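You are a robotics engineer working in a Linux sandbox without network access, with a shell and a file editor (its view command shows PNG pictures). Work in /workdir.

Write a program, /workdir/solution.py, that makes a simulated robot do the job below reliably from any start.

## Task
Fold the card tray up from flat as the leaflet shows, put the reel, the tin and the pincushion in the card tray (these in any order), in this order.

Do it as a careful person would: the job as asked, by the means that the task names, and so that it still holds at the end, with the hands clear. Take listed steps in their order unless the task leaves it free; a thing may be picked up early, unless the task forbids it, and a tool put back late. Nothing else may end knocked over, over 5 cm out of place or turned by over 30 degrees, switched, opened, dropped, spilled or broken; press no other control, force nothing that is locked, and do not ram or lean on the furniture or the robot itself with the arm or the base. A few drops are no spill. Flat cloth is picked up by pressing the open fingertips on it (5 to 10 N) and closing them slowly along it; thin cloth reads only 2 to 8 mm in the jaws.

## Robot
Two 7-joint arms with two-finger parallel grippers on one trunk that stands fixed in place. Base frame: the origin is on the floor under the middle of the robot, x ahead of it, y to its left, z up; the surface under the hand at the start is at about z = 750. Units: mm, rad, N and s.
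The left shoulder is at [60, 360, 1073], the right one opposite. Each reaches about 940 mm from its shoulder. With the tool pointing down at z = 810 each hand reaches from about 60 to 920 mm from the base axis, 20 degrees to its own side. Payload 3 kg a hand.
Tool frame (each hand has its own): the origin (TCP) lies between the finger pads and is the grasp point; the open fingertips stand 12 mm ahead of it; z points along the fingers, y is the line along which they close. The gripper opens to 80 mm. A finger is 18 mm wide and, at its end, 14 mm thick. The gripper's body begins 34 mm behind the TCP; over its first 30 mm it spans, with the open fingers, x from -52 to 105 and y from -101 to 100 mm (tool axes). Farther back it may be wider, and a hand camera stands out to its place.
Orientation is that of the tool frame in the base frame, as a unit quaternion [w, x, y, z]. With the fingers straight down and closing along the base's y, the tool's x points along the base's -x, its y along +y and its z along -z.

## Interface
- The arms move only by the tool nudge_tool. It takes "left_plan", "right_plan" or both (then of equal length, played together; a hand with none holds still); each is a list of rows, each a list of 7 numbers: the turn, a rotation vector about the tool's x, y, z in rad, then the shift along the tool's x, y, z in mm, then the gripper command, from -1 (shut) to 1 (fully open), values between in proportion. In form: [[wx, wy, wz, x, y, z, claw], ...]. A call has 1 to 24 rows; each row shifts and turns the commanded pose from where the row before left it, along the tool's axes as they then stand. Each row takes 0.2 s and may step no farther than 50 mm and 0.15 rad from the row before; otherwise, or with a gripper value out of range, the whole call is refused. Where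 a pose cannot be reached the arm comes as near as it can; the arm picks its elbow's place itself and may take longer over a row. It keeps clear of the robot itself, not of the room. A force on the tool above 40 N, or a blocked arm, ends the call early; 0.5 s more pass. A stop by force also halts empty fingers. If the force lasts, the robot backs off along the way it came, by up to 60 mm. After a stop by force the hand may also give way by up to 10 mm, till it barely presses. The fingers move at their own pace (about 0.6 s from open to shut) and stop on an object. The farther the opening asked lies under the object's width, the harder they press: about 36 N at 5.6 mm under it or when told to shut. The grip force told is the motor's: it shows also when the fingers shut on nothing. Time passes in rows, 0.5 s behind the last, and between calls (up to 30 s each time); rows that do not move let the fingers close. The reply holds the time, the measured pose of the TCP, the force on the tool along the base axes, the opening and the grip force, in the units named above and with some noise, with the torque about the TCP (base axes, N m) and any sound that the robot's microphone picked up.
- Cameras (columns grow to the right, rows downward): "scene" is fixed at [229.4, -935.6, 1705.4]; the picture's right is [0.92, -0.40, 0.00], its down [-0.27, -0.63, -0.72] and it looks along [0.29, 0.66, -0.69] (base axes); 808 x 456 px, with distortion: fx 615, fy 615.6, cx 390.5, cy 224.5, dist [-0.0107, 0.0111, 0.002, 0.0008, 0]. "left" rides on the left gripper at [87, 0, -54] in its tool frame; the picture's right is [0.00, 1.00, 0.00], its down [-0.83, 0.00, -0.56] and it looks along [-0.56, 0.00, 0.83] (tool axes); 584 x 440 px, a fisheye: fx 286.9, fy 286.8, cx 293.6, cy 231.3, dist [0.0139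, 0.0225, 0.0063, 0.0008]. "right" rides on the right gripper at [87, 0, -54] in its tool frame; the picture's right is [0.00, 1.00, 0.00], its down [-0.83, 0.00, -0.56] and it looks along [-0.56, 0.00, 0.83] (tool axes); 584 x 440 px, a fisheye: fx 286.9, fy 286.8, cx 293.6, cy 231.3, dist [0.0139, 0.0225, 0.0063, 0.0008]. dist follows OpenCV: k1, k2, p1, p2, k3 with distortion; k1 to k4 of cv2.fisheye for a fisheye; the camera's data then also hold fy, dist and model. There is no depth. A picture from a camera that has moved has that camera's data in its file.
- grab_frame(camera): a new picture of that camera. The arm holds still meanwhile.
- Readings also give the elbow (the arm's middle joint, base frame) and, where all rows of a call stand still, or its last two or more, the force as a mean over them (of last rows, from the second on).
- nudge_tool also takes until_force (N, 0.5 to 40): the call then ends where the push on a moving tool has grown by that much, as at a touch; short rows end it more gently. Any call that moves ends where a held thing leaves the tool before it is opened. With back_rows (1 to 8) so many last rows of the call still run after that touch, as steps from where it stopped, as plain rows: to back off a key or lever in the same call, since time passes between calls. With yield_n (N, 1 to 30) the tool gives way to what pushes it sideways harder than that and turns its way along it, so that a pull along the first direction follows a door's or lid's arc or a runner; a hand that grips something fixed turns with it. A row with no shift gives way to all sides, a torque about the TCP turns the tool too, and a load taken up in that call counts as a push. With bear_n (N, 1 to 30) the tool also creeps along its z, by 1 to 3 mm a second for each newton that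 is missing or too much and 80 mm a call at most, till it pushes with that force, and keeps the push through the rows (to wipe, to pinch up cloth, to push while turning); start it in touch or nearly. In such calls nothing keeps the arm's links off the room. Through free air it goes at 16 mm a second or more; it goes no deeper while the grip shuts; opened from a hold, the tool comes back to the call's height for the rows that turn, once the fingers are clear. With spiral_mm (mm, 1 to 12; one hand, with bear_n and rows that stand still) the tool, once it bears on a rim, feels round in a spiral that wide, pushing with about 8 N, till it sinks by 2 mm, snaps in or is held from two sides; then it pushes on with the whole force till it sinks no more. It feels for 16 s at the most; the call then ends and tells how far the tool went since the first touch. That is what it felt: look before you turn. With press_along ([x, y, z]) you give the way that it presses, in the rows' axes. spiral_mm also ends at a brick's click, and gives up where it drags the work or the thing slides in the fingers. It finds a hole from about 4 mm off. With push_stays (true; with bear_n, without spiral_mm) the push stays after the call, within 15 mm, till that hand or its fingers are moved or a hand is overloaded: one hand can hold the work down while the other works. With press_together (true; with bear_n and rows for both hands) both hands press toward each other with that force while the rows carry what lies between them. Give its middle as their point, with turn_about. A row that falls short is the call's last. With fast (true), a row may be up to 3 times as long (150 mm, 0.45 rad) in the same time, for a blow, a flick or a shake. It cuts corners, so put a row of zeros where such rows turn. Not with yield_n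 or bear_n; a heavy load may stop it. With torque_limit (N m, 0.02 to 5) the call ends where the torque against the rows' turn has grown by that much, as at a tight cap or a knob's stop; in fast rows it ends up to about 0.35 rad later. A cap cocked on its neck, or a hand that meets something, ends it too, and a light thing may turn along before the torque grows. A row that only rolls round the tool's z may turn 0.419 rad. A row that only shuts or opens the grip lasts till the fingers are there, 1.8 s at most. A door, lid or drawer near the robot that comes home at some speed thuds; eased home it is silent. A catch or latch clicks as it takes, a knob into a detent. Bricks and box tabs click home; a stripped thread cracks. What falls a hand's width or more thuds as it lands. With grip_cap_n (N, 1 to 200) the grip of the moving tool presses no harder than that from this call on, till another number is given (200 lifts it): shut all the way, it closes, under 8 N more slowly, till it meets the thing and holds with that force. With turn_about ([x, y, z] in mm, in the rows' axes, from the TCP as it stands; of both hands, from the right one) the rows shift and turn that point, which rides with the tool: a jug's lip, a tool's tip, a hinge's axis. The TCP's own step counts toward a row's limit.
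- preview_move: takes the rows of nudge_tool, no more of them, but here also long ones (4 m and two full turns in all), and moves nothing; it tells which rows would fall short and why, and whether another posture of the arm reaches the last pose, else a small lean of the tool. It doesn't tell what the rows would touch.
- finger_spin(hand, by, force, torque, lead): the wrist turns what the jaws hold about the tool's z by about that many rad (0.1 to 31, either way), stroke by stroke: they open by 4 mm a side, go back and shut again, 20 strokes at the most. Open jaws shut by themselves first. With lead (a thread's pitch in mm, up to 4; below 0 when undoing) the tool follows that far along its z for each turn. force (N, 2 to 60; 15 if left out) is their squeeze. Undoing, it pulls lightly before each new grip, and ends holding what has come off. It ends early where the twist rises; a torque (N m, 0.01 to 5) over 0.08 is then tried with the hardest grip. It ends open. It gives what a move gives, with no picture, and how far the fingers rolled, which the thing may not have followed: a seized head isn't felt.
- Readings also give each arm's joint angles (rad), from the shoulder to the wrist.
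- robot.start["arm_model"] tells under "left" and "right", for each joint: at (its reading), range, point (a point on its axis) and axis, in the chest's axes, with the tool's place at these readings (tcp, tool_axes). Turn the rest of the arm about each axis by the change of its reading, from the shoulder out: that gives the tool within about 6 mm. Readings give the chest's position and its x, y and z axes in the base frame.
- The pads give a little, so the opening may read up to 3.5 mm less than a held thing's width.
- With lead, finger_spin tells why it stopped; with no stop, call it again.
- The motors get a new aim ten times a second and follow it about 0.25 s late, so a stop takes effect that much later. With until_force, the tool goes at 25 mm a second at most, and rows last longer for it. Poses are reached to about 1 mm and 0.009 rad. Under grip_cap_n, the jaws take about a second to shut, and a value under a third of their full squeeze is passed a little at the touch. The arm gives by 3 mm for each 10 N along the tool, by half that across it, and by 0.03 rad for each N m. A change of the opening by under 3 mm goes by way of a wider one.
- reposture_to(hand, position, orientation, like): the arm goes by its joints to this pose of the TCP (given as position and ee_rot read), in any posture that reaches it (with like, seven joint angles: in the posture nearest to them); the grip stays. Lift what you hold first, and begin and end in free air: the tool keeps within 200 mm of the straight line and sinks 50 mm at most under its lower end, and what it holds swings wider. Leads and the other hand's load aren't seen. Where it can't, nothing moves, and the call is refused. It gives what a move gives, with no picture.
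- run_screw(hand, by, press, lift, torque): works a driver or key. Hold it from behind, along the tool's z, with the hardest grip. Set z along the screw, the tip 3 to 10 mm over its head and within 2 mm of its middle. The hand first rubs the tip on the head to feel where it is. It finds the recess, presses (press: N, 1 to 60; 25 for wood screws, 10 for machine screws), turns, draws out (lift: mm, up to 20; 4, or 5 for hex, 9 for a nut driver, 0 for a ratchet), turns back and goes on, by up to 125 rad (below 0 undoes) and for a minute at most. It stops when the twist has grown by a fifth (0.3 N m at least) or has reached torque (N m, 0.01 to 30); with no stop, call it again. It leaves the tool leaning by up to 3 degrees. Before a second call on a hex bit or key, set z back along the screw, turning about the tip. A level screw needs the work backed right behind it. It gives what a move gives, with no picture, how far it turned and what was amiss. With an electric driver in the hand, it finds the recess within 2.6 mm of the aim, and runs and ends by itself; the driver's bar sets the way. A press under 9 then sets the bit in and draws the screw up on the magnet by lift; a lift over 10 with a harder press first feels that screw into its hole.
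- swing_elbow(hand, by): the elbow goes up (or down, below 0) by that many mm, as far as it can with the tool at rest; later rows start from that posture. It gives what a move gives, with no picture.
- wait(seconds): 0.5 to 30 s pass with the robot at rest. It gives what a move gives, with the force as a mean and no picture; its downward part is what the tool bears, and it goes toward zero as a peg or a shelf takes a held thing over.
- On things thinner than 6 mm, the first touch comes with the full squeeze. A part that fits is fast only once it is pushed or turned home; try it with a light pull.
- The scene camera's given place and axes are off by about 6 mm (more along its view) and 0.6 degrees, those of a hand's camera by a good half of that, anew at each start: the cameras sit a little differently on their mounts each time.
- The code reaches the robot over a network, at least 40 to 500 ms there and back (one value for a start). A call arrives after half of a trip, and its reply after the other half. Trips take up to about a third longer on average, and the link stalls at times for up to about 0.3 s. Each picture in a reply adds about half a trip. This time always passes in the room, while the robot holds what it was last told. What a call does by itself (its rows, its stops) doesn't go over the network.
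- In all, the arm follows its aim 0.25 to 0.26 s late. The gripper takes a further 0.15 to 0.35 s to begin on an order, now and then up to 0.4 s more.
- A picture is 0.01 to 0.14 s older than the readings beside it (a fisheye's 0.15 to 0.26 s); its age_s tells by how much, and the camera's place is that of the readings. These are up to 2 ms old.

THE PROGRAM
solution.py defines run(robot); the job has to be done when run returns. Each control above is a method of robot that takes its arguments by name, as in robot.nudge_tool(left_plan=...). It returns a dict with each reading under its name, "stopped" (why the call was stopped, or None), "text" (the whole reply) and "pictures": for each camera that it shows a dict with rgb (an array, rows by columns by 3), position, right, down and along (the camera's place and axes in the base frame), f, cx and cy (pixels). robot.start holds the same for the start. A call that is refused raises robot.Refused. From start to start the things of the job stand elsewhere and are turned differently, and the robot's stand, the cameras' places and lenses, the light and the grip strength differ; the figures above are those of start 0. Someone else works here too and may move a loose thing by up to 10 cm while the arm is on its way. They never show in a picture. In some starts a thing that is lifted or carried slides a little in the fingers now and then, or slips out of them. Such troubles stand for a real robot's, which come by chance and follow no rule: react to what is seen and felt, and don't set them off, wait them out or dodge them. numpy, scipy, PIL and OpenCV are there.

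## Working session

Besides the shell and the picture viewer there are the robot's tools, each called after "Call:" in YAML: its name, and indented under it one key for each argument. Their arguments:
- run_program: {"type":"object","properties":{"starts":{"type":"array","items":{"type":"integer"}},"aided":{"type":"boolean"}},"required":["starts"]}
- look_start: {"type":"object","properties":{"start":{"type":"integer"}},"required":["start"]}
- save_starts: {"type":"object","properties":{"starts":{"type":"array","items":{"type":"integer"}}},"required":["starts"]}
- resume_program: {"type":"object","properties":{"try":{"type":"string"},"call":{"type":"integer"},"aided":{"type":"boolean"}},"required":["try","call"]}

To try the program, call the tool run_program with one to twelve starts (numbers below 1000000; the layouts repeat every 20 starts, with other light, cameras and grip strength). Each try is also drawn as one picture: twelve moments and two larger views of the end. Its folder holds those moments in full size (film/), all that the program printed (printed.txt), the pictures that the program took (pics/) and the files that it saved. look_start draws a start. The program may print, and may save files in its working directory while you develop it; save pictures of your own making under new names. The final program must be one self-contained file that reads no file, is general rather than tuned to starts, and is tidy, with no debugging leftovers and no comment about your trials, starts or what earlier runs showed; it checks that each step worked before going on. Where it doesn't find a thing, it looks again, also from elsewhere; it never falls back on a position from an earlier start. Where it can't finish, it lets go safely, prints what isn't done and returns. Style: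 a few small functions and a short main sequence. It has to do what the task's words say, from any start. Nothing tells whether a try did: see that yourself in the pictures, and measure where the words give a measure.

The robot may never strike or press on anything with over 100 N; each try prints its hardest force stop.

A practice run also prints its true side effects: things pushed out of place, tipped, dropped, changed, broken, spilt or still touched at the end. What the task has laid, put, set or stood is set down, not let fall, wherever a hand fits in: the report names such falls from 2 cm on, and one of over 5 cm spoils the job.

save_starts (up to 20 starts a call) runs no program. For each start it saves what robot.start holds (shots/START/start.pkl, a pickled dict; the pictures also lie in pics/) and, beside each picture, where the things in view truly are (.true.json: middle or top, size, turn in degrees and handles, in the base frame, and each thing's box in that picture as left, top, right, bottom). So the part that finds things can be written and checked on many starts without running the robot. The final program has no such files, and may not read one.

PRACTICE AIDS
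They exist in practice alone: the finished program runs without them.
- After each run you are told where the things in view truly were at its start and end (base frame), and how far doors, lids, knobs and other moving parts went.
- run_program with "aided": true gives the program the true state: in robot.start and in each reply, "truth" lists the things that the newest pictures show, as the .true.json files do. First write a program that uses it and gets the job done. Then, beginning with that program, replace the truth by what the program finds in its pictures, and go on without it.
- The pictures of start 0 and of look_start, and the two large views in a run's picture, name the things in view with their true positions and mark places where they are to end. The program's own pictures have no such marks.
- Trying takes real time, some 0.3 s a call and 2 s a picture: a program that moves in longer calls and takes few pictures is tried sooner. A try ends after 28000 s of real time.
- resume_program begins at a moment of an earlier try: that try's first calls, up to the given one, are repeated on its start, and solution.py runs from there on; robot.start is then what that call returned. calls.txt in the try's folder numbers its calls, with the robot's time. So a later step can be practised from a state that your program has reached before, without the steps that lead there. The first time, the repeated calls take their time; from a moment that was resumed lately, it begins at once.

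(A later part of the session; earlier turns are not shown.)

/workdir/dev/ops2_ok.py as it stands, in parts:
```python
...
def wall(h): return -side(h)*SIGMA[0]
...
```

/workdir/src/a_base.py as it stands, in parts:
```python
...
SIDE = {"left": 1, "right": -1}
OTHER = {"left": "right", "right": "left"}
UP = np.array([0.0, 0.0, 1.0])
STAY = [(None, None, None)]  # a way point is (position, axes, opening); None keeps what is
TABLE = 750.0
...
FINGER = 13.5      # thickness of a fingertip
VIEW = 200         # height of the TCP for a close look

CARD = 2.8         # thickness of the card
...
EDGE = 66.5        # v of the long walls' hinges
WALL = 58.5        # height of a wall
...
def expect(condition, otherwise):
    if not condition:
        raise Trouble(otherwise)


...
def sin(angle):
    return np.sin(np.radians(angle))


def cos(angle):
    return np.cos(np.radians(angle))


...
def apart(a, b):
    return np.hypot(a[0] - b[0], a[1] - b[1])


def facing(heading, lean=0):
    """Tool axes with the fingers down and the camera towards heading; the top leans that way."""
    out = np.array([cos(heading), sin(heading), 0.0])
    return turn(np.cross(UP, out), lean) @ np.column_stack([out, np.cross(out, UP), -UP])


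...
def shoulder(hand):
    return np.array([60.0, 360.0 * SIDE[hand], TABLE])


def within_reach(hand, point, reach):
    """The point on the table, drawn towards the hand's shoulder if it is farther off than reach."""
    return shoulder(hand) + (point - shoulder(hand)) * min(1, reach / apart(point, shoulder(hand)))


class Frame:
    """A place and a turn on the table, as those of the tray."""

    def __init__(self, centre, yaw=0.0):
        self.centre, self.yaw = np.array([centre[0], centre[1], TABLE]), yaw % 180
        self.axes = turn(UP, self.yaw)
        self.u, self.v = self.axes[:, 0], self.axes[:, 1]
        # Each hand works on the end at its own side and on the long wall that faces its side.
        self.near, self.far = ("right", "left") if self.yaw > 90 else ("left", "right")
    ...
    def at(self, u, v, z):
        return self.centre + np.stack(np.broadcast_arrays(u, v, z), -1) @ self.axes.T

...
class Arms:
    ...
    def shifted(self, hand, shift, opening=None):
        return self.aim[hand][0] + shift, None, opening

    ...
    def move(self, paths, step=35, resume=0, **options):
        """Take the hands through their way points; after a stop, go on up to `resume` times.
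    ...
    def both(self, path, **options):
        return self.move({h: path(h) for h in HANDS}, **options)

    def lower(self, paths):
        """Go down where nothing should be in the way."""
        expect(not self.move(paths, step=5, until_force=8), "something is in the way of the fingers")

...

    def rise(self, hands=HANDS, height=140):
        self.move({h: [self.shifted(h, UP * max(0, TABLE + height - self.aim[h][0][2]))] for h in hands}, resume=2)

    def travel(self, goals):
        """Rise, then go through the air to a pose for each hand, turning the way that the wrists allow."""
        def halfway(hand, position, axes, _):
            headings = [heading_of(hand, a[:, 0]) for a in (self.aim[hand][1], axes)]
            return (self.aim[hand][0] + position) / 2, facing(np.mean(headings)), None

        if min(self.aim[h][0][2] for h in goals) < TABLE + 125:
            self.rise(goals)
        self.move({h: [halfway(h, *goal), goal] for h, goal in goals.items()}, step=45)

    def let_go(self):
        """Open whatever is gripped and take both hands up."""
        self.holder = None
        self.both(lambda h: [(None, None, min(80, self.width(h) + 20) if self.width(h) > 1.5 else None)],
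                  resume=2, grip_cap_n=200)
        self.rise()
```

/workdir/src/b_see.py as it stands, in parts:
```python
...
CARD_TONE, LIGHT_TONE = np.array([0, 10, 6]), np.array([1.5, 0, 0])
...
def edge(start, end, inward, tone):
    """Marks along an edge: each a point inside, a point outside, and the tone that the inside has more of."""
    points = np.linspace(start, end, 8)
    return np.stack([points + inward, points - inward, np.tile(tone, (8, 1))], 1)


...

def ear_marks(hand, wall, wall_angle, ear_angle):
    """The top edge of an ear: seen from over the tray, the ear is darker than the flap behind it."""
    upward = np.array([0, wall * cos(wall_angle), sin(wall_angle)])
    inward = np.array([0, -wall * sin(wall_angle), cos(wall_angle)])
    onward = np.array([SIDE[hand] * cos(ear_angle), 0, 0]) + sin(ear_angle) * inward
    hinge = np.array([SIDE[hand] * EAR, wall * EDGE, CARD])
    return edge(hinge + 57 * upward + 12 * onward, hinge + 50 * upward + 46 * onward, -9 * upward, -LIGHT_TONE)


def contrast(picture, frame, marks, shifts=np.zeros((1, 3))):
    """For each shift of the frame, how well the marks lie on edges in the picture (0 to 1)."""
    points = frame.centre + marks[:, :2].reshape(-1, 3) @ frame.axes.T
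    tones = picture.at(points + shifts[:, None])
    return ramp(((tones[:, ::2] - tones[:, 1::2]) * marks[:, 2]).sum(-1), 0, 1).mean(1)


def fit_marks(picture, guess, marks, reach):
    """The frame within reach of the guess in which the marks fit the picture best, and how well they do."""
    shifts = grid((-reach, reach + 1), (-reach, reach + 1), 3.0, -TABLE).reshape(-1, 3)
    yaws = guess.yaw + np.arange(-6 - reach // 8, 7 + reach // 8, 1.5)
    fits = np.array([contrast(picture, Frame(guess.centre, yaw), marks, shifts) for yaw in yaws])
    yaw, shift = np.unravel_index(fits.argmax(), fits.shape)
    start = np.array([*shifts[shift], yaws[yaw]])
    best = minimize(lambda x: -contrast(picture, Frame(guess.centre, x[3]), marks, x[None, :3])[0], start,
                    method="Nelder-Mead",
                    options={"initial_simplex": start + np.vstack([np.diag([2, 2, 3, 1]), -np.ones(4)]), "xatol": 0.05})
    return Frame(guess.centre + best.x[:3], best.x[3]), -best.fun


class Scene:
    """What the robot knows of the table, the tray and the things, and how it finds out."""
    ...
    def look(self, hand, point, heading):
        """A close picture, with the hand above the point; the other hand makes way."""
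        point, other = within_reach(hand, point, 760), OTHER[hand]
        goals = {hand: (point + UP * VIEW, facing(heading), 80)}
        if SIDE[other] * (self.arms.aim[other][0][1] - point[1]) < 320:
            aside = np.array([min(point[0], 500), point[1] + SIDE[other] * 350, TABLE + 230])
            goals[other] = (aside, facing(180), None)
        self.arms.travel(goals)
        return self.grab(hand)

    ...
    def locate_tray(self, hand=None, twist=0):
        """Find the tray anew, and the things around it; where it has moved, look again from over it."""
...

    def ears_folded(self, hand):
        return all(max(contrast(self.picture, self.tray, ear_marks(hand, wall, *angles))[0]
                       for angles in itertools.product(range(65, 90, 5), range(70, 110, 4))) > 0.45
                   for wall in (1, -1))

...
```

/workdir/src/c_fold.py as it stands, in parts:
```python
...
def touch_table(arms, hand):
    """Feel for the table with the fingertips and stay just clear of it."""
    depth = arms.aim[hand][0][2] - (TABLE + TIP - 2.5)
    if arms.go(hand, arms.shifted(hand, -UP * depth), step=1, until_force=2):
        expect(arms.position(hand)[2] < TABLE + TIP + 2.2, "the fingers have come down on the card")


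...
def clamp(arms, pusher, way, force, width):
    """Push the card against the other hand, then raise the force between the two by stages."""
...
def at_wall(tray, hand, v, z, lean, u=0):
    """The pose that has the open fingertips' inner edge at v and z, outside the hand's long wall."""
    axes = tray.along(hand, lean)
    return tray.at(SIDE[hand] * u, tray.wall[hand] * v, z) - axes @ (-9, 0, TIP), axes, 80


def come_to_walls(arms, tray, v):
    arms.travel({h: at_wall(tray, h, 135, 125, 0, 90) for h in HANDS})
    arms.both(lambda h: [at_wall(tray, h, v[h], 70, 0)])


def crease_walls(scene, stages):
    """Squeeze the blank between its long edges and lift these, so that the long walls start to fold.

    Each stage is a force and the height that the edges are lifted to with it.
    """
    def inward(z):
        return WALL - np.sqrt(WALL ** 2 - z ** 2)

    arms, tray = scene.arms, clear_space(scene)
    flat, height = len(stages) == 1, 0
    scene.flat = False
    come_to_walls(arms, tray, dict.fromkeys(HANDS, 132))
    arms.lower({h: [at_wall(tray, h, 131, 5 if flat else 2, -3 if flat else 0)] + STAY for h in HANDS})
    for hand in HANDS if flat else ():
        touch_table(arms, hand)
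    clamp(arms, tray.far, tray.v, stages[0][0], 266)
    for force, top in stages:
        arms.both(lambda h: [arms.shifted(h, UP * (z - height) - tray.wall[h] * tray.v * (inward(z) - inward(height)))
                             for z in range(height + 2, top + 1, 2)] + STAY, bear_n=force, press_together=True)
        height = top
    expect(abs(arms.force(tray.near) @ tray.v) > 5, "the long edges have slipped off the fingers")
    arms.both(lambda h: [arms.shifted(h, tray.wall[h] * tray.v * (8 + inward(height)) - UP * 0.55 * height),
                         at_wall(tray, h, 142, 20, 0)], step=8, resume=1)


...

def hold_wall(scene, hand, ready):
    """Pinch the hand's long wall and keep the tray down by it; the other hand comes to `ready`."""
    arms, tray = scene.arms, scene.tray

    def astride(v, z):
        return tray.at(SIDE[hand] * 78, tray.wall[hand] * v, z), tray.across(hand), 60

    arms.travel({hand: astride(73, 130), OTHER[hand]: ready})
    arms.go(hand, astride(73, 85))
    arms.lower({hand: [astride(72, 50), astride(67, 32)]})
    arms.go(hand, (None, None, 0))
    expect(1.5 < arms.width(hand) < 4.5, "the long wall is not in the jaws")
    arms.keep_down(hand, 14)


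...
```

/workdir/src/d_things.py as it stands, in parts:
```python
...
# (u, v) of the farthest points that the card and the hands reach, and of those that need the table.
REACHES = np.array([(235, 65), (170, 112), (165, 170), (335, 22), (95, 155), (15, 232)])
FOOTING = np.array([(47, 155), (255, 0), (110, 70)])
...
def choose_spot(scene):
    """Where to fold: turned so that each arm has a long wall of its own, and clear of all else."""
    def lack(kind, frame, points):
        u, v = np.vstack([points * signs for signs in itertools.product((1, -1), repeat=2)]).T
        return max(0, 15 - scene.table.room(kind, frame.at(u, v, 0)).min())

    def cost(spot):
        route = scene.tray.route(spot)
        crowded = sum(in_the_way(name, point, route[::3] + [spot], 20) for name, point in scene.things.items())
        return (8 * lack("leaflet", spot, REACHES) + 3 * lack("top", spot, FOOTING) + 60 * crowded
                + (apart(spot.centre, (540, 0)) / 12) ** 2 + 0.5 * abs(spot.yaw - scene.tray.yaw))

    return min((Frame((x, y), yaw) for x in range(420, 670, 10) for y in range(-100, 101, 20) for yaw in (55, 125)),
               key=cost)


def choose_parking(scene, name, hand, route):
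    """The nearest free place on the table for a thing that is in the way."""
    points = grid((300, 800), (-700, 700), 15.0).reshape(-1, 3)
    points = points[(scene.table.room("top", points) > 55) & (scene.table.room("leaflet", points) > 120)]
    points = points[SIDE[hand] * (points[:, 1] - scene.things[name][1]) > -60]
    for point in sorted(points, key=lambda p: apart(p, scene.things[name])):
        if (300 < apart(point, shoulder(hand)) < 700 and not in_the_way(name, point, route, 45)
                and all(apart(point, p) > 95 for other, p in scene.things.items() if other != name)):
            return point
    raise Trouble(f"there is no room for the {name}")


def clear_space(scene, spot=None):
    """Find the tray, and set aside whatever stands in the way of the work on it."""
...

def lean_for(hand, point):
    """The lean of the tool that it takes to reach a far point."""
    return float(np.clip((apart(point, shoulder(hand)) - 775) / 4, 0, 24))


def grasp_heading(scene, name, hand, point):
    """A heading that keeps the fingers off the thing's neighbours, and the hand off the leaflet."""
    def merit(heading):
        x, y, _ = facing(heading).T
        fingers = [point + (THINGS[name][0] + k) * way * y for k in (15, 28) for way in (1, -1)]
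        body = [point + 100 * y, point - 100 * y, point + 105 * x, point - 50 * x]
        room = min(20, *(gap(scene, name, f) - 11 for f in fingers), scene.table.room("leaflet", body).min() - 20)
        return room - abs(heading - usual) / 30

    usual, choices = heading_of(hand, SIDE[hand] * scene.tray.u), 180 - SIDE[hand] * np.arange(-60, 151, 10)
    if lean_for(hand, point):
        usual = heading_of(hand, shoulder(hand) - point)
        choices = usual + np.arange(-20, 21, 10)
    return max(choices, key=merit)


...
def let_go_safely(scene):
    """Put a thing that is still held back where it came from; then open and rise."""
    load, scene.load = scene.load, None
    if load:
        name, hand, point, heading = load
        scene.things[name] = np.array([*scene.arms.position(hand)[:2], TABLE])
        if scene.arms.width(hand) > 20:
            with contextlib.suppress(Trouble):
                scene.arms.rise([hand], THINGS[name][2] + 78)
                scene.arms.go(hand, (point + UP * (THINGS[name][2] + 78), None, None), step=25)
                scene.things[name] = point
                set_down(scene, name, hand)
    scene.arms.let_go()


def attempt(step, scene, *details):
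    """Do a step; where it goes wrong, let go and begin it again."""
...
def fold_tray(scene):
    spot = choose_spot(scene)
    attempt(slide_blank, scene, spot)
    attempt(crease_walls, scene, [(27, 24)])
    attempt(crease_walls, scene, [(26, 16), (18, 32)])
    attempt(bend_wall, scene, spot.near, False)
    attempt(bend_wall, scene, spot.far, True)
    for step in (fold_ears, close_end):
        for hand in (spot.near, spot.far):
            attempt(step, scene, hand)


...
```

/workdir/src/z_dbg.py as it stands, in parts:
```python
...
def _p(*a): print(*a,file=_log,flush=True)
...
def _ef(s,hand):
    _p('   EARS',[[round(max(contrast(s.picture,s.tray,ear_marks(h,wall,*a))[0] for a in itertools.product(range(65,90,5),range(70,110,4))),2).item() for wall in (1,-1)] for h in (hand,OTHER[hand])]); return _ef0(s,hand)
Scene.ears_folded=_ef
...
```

```bash
cd /workdir && python3 - <<'E'
def sub(s,a,b,new):
    i=s.index(a); j=s.index(b,i) if b else len(s); return s[:i]+new+s[j:]
def rep(s,a,b):
    assert a in s,a; return s.replace(a,b)
s=open('src/a_base.py').read()
s=sub(s,'def within_reach','class Frame','''def within_reach(hand, point, farthest=800):
    """The point, moved towards or away from the hand's shoulder till the upright hand can be over it."""
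    away = (point - shoulder(hand)) * (1, 1, 0)
    return point + away * (np.clip(np.linalg.norm(away), NEAREST, farthest) / np.linalg.norm(away) - 1)


''')
s=rep(s,"VIEW = 200 ","NEAREST = 320      # from its shoulder that a hand can be, upright and at any height\nVIEW = 200 ")
s=sub(s,"    def rise(","    def travel",'''    def rise(self, hands=HANDS, height=140):
        def path(hand):
            position = self.aim[hand][0]
            clear, top = [position + UP * max(0, TABLE + z - position[2]) for z in (80, height)]
            return [(clear, None, None), (within_reach(hand, top, 1000), None, None)]

        self.move({h: path(h) for h in hands}, resume=2)

''')
s=rep(s,"return (self.aim[hand][0] + position) / 2, facing(np.mean(headings)), None","return within_reach(hand, (self.aim[hand][0] + position) / 2), facing(np.mean(headings)), None")
open('src/a_base.py','w').write(s)

s=open('src/b_see.py').read()
s=rep(s,'def ear_marks(','''def wall_marks(wall, angle):
    """The outline of a long wall whose ears are not folded yet."""
    upward, along = np.array([0, wall * cos(angle), sin(angle)]), np.array([1.0, 0, 0])
    hinge = np.array([0, wall * EDGE, CARD])
    edges = [edge(*(hinge + s * 167.5 * along + r * upward for r in (10, 38)), -2.5 * s * along, CARD_TONE)
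             for s in (1, -1)]
    return np.vstack(edges + [edge(*(hinge + WALL * upward + u * along for u in (100, -100)), -2.5 * upward, CARD_TONE)])


def ear_marks(''')
s=rep(s,'''    """The frame within reach of the guess in which the marks fit the picture best, and how well they do."""''','''    """The frame within reach of the guess in which the marks fit best, and how well they do.

    The fit also tells the camera's height, which is put right in the picture.
    """''')
s=rep(s,'''    return Frame(guess.centre + best.x[:3], best.x[3]), -best.fun''','''    if -best.fun > 0.3:
        picture.position = picture.position - best.x[2] * UP
    return Frame(guess.centre + best.x[:3], best.x[3]), -best.fun''')
s=rep(s,'''    def ears_folded(''','''    def wall_angle(self, hand):
        """How far the hand's long wall has risen; one that stands is seen edge on, or not at all."""
        fit, angle = max((contrast(self.picture, self.tray, wall_marks(self.tray.wall[hand], a))[0], a)
                         for a in range(80))
        return angle if fit > 0.33 else 75

    def ears_folded(''')
s=rep(s,"aside = np.array([min(point[0], 500), point[1] + SIDE[other] * 350, TABLE + 230])","aside = np.array([np.clip(point[0], 420, 500), point[1] + SIDE[other] * 350, TABLE + 230])")
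open('src/b_see.py','w').write(s)

s=open('src/c_fold.py').read()
s=sub(s,'def crease_walls','def hold_wall','''def crease_walls(scene, stages, least):
    """Squeeze the blank between its long edges and lift these, so that the long walls start to fold.

    Each stage is a force and the height that the edges are lifted to with it.
    """
    def inward(z):
        return WALL - np.sqrt(WALL ** 2 - z ** 2)

    arms, tray = scene.arms, clear_space(scene)
    flat, height = min(map(scene.wall_angle, HANDS)) < 3 or scene.flat, 0
    come_to_walls(arms, tray, dict.fromkeys(HANDS, 132))
    arms.lower({h: [at_wall(tray, h, 131, 5 if flat else 2, -3 if flat else 0)] + STAY for h in HANDS})
    for hand in HANDS if flat else ():
        touch_table(arms, hand)
    clamp(arms, tray.far, tray.v, stages[0][0], 266)
    scene.flat = False
    for force, top in stages:
        arms.both(lambda h: [arms.shifted(h, UP * (z - height) - tray.wall[h] * tray.v * (inward(z) - inward(height)))
                             for z in range(height + 2, top + 1, 2)] + STAY, bear_n=force, press_together=True)
        height = top
    expect(abs(arms.force(tray.near) @ tray.v) > 5, "the long edges have slipped off the fingers")
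    arms.both(lambda h: [arms.shifted(h, tray.wall[h] * tray.v * (8 + inward(height)) - UP * 0.55 * height),
                         at_wall(tray, h, 142, 20, 0)], step=8, resume=1)
    scene.locate_tray()
    expect(min(map(scene.wall_angle, HANDS)) >= least, "a long wall has sprung back flat")


def bend_wall(scene, hand):
    """Push the hand's long wall up and far past upright, so that it stays standing.

    The fingers follow the wall's arc, since its edge does not slide on them. The other hand waits
    low at the other side of the tray and keeps it in place.
    """
    def on_wall(angle, clear=0):
        lean, below = np.interp(angle, (72, 120), (0, 25)), np.interp(angle, (50, 75, 135), (10, 13, 20))
        slope, bite = max(angle, 90 - lean), np.interp(angle - rest, (0, 25), (3.5, 0))
        v = EDGE + WALL * cos(angle) + CARD / 2 * sin(angle) - below * cos(slope)
        z = CARD / 2 * (1 - cos(angle)) + WALL * sin(angle) - below * sin(slope)
        return at_wall(tray, hand, v - bite + clear, max(z, 3), lean)

    arms, tray, other = scene.arms, clear_space(scene), OTHER[hand]
    rest, other_rest = min(scene.wall_angle(hand), 60), scene.wall_angle(other)
    edge_v = EDGE + WALL * cos(other_rest)
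    stop = [(110, 24, 10), (82, 23, 20), (74, 22, 20), (66, 21, 20), (66, 15, 20)] if other_rest > 55 else \\
           [(133, 4, 0), (edge_v + 6, 4, 0), (edge_v + 2, 4, 0), (edge_v - 2, 4, 0), (edge_v - 2, 4, 0)]
    stop = [at_wall(tray, other, *place) for place in stop]
    come_to_walls(arms, tray, {hand: 133, other: 110 if other_rest > 55 else 133})
    arms.lower({hand: [on_wall(rest, 15)], other: stop[:1]})
    arms.move({hand: [on_wall(rest, clear) for clear in (8, 4, 0)] + STAY, other: stop[1:4]}, step=10)
    arms.move({hand: [on_wall(a) for a in np.linspace(rest, 75, 8)[1:]] + STAY * 2, other: stop[3:4] * 2 + stop[4:]}, step=5)
    for angles in ((85, 95, 105, 115, 125), (133,), (141,), (148,)):
        arms.move({hand: [on_wall(a) for a in angles] + STAY * 2, other: STAY}, step=5)
    arms.move({hand: [on_wall(a) for a in (125, 105, 85)] + [at_wall(tray, hand, 112, 35, 15)], other: stop[2::-1]},
              step=12, resume=1)
    arms.both(lambda h: [at_wall(tray, h, 135, 125, 0, 60)])
    scene.locate_tray()
    expect(scene.wall_angle(hand) > 65, "the long wall does not stand")


''')
open('src/c_fold.py','w').write(s)

s=open('src/d_things.py').read()
s=rep(s,'''    attempt(crease_walls, scene, [(27, 24)])
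    attempt(crease_walls, scene, [(26, 16), (18, 32)])
    attempt(bend_wall, scene, spot.near, False)
    attempt(bend_wall, scene, spot.far, True)
    for step in (fold_ears, close_end):''','''    attempt(crease_walls, scene, [(27, 24)], 0)
    attempt(crease_walls, scene, [(26, 16), (18, 32)], 13)
    for step in (bend_wall, fold_ears, close_end):''')
s=rep(s,"REACHES = np.array([(235, 65), (170, 112), (165, 170), (335, 22), (95, 155), (15, 232)])","REACHES = np.array([(235, 65), (170, 112), (160, 162), (325, 22), (90, 147), (15, 222)])")
s=rep(s,'''    def cost(spot):
''','''    def strain(spot):
        distances = [apart(spot.at(SIDE[h] * u, spot.wall[h] * v, 0), shoulder(h))
                     for h in HANDS for u, v in ((255, 0), (90, 145), (150, 110), (150, -100))]
        return max(0, NEAREST + 45 - min(distances), max(distances) - 760)

    def cost(spot):
''')
s=rep(s,'''+ 60 * crowded
''','''+ 3 * strain(spot) + 60 * crowded
''')
s=rep(s,"for y in range(-100, 101, 20)","for y in range(-140, 141, 20)")
s=rep(s,"if (300 < apart(point, shoulder(hand)) < 700","if (NEAREST + 30 < apart(point, shoulder(hand)) < 720")
s=sub(s,"def lean_for","def grasp_heading",'''def lean_for(hand, point):
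    """The lean of the tool that it takes to reach a very far or a very near point."""
    lean = np.interp(apart(point, shoulder(hand)), (220, 330, 770, 870), (-26, 0, 0, 24))
    return lean if abs(lean) > 4 else 0


''')
s=rep(s,'''    scene.arms.let_go()


def attempt''','''    with contextlib.suppress(Trouble):
        scene.arms.let_go()


def attempt''')
open('src/d_things.py','w').write(s)
s=open('src/z_dbg.py').read()
s=rep(s,"_sh0=",'''_wa0=Scene.wall_angle
def _wa(s,hand):
    a=_wa0(s,hand); _p('   WALL',hand,a,round(float(contrast(s.picture,s.tray,wall_marks(s.tray.wall[hand],a))[0]),2)); return a
Scene.wall_angle=_wa
_sh0=''').replace("round(max(contrast(s.picture,s.tray,ear_marks(h,wall,*a))[0] for a in itertools.product(range(65,90,5),range(70,110,4))),2).item()","round(float(max(contrast(s.picture,s.tray,ear_marks(h,wall,*a))[0] for a in itertools.product(range(65,90,5),range(70,110,4)))),2)")
open('src/z_dbg.py','w').write(s)
E
dev/b.sh dbg; python3 dev/t1.py 2>&1 | cut -c1-170
```

```text
0 blank [560. -32.] 78 spot [560.   0.] 55 0.8s
1 blank [512. 108.] 88 spot [ 490. -120.] 125 park reel [ 405. -460.] park tin [ 510. -430.] 0.8s
2 blank [544.  44.] 120 spot [560.  20.] 125 park reel [ 690. -340.] 0.7s
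3 blank [688. -68.] 98 spot [610. -40.] 125 park pincushion [765. 230.] 0.7s
4 blank [560.  60.] 70 spot [520.  80.] 55 0.8s
5 blank [620.  16.] 74 spot [560.   0.] 55 park reel [ 600. -370.] park pincushion [465. 230.] 0.7s
6 blank [ 564. -180.] 82 spot [530. -80.] 55 park reel [ 405. -520.] 0.8s
7 blank [612.   4.] 110 spot [600. -20.] 125 park reel [ 570. -370.] park tin [ 675. -355.] 0.8s
8 blank [540.  28.] 100 spot [560. -20.] 55 park reel [ 720. -310.] 0.8s
9 blank [652. -36.] 34 spot [610.  40.] 55 park reel [ 690. -325.] 0.8s
10 blank [560. -12.] 130 spot [540.   0.] 55 park reel [ 420. -370.] 0.8s
11 blank [528.  68.] 74 spot [570.  20.] 55 park reel [ 570. -325.] 0.8s
12 blank [468. -28.] 62 spot [ 460. -100.] 125 park reel [ 450. -475.] park tin [ 630. -400.] 0.8s
13 blank [436.  52.] 64 spot [480. -80.] 125 park reel [ 720. -430.] park tin [ 480. -385.] 0.8s
14 blank [572. -28.] 134 spot [570.   0.] 125 park reel [ 630. -370.] 0.8s
15 blank [636. 184.] 132 spot [610. -40.] 125 park reel [ 600. -385.] park tin [ 525. -280.] 0.8s
16 blank [736. -20.] 96 spot [610.  40.] 55 0.8s
17 blank [644.  60.] 60 spot [560.  60.] 55 0.8s
18 blank [452.  72.] 98 spot [560.  20.] 125 park reel [ 675. -340.] 0.7s
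19 blank [464.  60.] 110 spot [420.  80.] 55 park reel [ 480. -325.] park pincushion [465. 395.] 0.7s
```

View /workdir/pics/v.png

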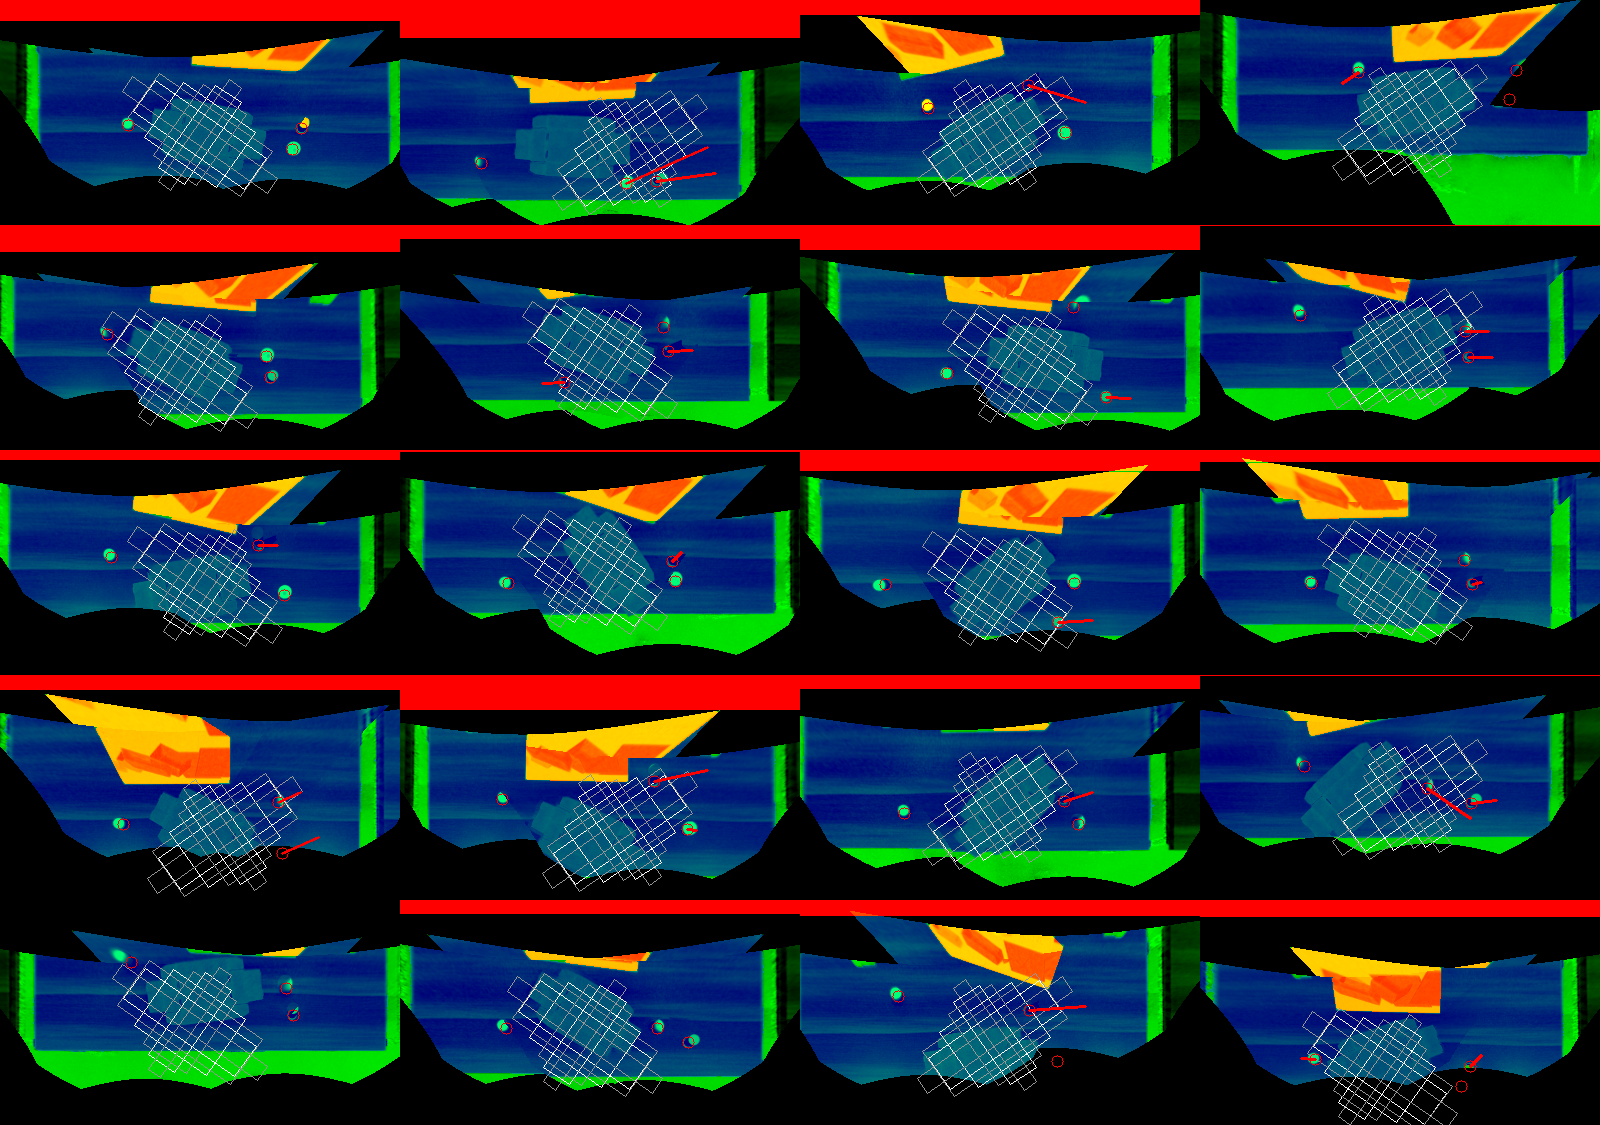

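```bash
cd /workdir; cat dev/b.sh; wc -l src/*; cat src/a_base.py
```

```text
#!/bin/bash
# b.sh [dbg [extra]] : build solution.py
cd /workdir/src; cat a_base.py b_see.py c_fold.py d_things.py > ../solution.py
if [ "$1" = dbg ]; then cat z_dbg.py >> ../solution.py; [ -n "$2" ] && echo -e "$2" >> ../solution.py; fi
python3 -c "compile(open('/workdir/solution.py').read(),'s','exec')"
  281 src/a_base.py
  279 src/b_see.py
  261 src/c_fold.py
  259 src/d_things.py
   62 src/z_dbg.py
 1142 total
"""Fold the card tray from its flat blank, then put the reel, the tin and the pincushion in it.

Lengths are mm and angles degrees. Places on the tray are given as (u, v, z): u runs along it
to the robot's left, v across it towards the robot, and z up from the table.
"""
import contextlib
import itertools
import re

import cv2
import numpy as np
from scipy import ndimage
from scipy.optimize import minimize
from scipy.spatial.transform import Rotation

HANDS = ("left", "right")
SIDE = {"left": 1, "right": -1}
OTHER = {"left": "right", "right": "left"}
UP = np.array([0.0, 0.0, 1.0])
STAY = [(None, None, None)]  # a way point is (position, axes, opening); None keeps what is

TABLE = 750.0
TIP = 12.3         # from the TCP to the fingertips
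FINGER = 13.5      # thickness of a fingertip
NEAREST = 320      # from its shoulder that a hand can be, upright and at any height
VIEW = 200         # height of the TCP for a close look

CARD = 2.8         # thickness of the card
END = 108.0        # u of the end walls' hinges
EAR = 105.0        # u of the ears' hinges
EDGE = 66.5        # v of the long walls' hinges
WALL = 58.5        # height of a wall

# name: radius, height, height of the TCP in the grasp, u of its place in the tray
THINGS = {"reel": (17, 48, 34, 0), "tin": (25, 28, 28, -58), "pincushion": (24, 34, 28, 58)}


class Trouble(Exception):
    """A step has not gone as it should."""


def expect(condition, otherwise):
    if not condition:
        raise Trouble(otherwise)


# ---------------------------------------------------------------- geometry

def sin(angle):
    return np.sin(np.radians(angle))


def cos(angle):
    return np.cos(np.radians(angle))


def turn(axis, angle):
    return Rotation.from_rotvec(np.radians(angle) * axis).as_matrix()


def bearing(vector):
    return np.degrees(np.arctan2(vector[1], vector[0]))


def apart(a, b):
    return np.hypot(a[0] - b[0], a[1] - b[1])


def facing(heading, lean=0):
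    """Tool axes with the fingers down and the camera towards heading; the top leans that way."""
    out = np.array([cos(heading), sin(heading), 0.0])
    return turn(np.cross(UP, out), lean) @ np.column_stack([out, np.cross(out, UP), -UP])


def heading_of(hand, direction):
    """The bearing of a direction, within the full turn that the hand's wrist can make."""
    least = -45 * SIDE[hand]
    return (bearing(direction) - least) % 360 + least


def shoulder(hand):
    return np.array([60.0, 360.0 * SIDE[hand], TABLE])


def within_reach(hand, point, farthest=800):
    """The point, moved towards or away from the hand's shoulder till the upright hand can be over it."""
    away = (point - shoulder(hand)) * (1, 1, 0)
    return point + away * (np.clip(np.linalg.norm(away), NEAREST, farthest) / np.linalg.norm(away) - 1)


class Frame:
    """A place and a turn on the table, as those of the tray."""

    def __init__(self, centre, yaw=0.0):
        self.centre, self.yaw = np.array([centre[0], centre[1], TABLE]), yaw % 180
        self.axes = turn(UP, self.yaw)
        self.u, self.v = self.axes[:, 0], self.axes[:, 1]
        # Each hand works on the end at its own side and on the long wall that faces its side.
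        self.near, self.far = ("right", "left") if self.yaw > 90 else ("left", "right")
        self.wall = {self.near: 1, self.far: -1}

    def at(self, u, v, z):
        return self.centre + np.stack(np.broadcast_arrays(u, v, z), -1) @ self.axes.T

    def local(self, point):
        return (point - self.centre) @ self.axes

    def outside(self, point):
        """How far the point lies outside the tray's walls; below 0, inside them."""
        return max(abs(self.local(point))[:2] - (END - 4, EDGE))

    def along(self, hand, lean=0):
        """Tool axes with jaws that close along the tray."""
        return facing(self.yaw + 90 * self.wall[hand], lean)

    def across(self, hand, lean=0):
        """Tool axes with jaws that close across the tray."""
        return facing(self.yaw + 90 - 90 * SIDE[hand], lean)

    def route(self, goal):
        """Frames in small steps from this one to the goal."""
        count = int(max(apart(goal.centre, self.centre) / 20, abs(goal.yaw - self.yaw) / 5)) + 2
        return [Frame(self.centre + k * (goal.centre - self.centre), self.yaw + k * (goal.yaw - self.yaw))
                for k in np.linspace(0, 1, count)]


# ---------------------------------------------------------------- arms

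class Arms:
    """Moves the hands to poses in the base frame, keeping track of what they were told."""

    def __init__(self, robot):
        self.robot, self.reply = robot, robot.start
        self.aim = {h: (self.position(h), self.axes(h), min(self.width(h), 80.0)) for h in HANDS}
        self.unsure = set()   # hands whose aim is only an estimate, after a push
        self.holder = None    # the hand that keeps the tray down, and its force
        self.heard = ""

    def position(self, hand):
        return np.array(self.reply[hand + "_position"], float)

    def axes(self, hand):
        return Rotation.from_quat(np.roll(self.reply[hand + "_ee_rot"], -1)).as_matrix()

    def width(self, hand):
        return self.reply[hand + "_grip_width"]

    def force(self, hand):
        return np.array(self.reply[hand + "_contact_force"], float)

    def shifted(self, hand, shift, opening=None):
        return self.aim[hand][0] + shift, None, opening

    def settle(self, hand):
        self.aim[hand] = (self.position(hand), self.axes(hand), self.aim[hand][2])

    def split(self, paths, step):
        """One pose a row for each hand; the hands pass their way points together."""
        poses = {h: [self.aim[h]] for h in paths}
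        for points in itertools.zip_longest(*paths.values(), fillvalue=STAY[0]):
            legs = {}
            for hand, point in zip(paths, points):
                start = poses[hand][-1]
                goal = [old if new is None else new for old, new in zip(start, point)]
                legs[hand] = (start, goal[0] - start[0],
                              Rotation.from_matrix(start[1].T @ goal[1]).as_rotvec(), goal[2] - start[2])
            rows = int(max(max(np.linalg.norm(shift) / step, np.linalg.norm(spin) / 0.14)
                           for _, shift, spin, _ in legs.values()) - 1e-6) + 1
            for hand, (start, shift, spin, widen) in legs.items():
                notches = max(1, min(rows, int(abs(widen) / 3.2)))  # the jaws take no steps under 3 mm
                poses[hand] += [(start[0] + k * shift, start[1] @ Rotation.from_rotvec(k * spin).as_matrix(),
                                 start[2] + widen * round(k * notches) / notches)
                                for k in np.arange(1, rows + 1) / rows]
        return {h: p[1:] for h, p in poses.items()}

    def row(self, hand, pose):
        position, axes, _ = self.aim[hand]
        self.aim[hand] = pose
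        spin = Rotation.from_matrix(axes.T @ pose[1]).as_rotvec()
        return [float(x) for x in (*spin, *(axes.T @ (pose[0] - position)), np.clip(pose[2] / 40 - 1, -1, 1))]

    def track(self, hand, options):
        """Bring the hand's aim up to date after a call."""
        position, axes, opening = self.aim[hand]
        if "bear_n" in options:
            way = axes @ np.array(options.get("press_along", UP))
            if options.get("press_together"):
                way = self.position(OTHER[hand]) - self.position(hand)
            way = way / np.linalg.norm(way)
            give = 0.15 * (1 + abs(way @ axes[:, 2])) * self.force(hand)
            self.aim[hand] = (position + way * (way @ (self.position(hand) - give - position)), axes, opening)
            self.unsure.add(hand)
        elif np.linalg.norm(self.force(hand)) < 2.2:
            if hand in self.unsure:
                self.settle(hand)
                self.unsure.discard(hand)
            elif np.linalg.norm(self.position(hand) - position) > 2.8:
                self.aim[hand] = (self.position(hand), axes, opening)

    def send(self, poses, options):
        """Play up to 24 rows. Returns why they were stopped, or None."""
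        for hand in HANDS:
            if hand not in poses and np.linalg.norm(self.force(hand)) > 2.2:
                self.settle(hand)
                self.unsure.add(hand)
        plans = {h + "_plan": [self.row(h, pose) for pose in rows] for h, rows in poses.items()}
        try:
            self.reply = self.robot.nudge_tool(**plans, **options)
        except self.robot.Refused as why:
            for hand in poses:
                self.settle(hand)
            raise Trouble(f"a move was refused: {why}")
        self.heard += " ".join(re.findall(r"heard:.*", self.reply["text"]))
        short = [float(mm) for mm in re.findall(r"short by ([\d.]+) mm", self.reply["text"])]
        for hand in poses:
            if self.reply["stopped"] or short:
                self.settle(hand)
                self.unsure.add(hand)
            else:
                self.track(hand, options)
        expect(max(short, default=0) < 5, "a pose is out of reach")
        return self.reply["stopped"]

    def move(self, paths, step=35, resume=0, **options):
        """Take the hands through their way points; after a stop, go on up to `resume` times.

        Returns True where a touch (until_force) ended the move.
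        """
        poses = self.split(paths, step)
        for first in range(0, len(next(iter(poses.values()))), 24):
            why = self.send({h: p[first:first + 24] for h, p in poses.items()}, options)
            if why and "as much as was asked" in why:
                return True
            if why:
                expect(resume > 0, why)
                if self.holder and "force" in why:
                    self.keep_down(*self.holder)
                done = first + int((re.findall(r"row (\d+)", why) or [1])[0]) - 1
                return self.move({h: p[done:] for h, p in poses.items()}, step, resume - 1, **options)
        return False

    def go(self, hand, *points, **options):
        return self.move({hand: list(points)}, **options)

    def both(self, path, **options):
        return self.move({h: path(h) for h in HANDS}, **options)

    def lower(self, paths):
        """Go down where nothing should be in the way."""
        expect(not self.move(paths, step=5, until_force=8), "something is in the way of the fingers")

    def keep_down(self, hand, force):
        self.holder = None
        self.go(hand, *STAY * 4, resume=1, bear_n=force, push_stays=True)
        self.holder = (hand, force)

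    def rise(self, hands=HANDS, height=140):
        def path(hand):
            position = self.aim[hand][0]
            clear, top = [position + UP * max(0, TABLE + z - position[2]) for z in (80, height)]
            return [(clear, None, None), (within_reach(hand, top, 1000), None, None)]

        self.move({h: path(h) for h in hands}, resume=2)

    def travel(self, goals):
        """Rise, then go through the air to a pose for each hand, turning the way that the wrists allow."""
        def halfway(hand, position, axes, _):
            headings = [heading_of(hand, a[:, 0]) for a in (self.aim[hand][1], axes)]
            return within_reach(hand, (self.aim[hand][0] + position) / 2), facing(np.mean(headings)), None

        if min(self.aim[h][0][2] for h in goals) < TABLE + 125:
            self.rise(goals)
        self.move({h: [halfway(h, *goal), goal] for h, goal in goals.items()}, step=45)

    def let_go(self):
        """Open whatever is gripped and take both hands up."""
        self.holder = None
        self.both(lambda h: [(None, None, min(80, self.width(h) + 20) if self.width(h) > 1.5 else None)],
                  resume=2, grip_cap_n=200)
        self.rise()
```

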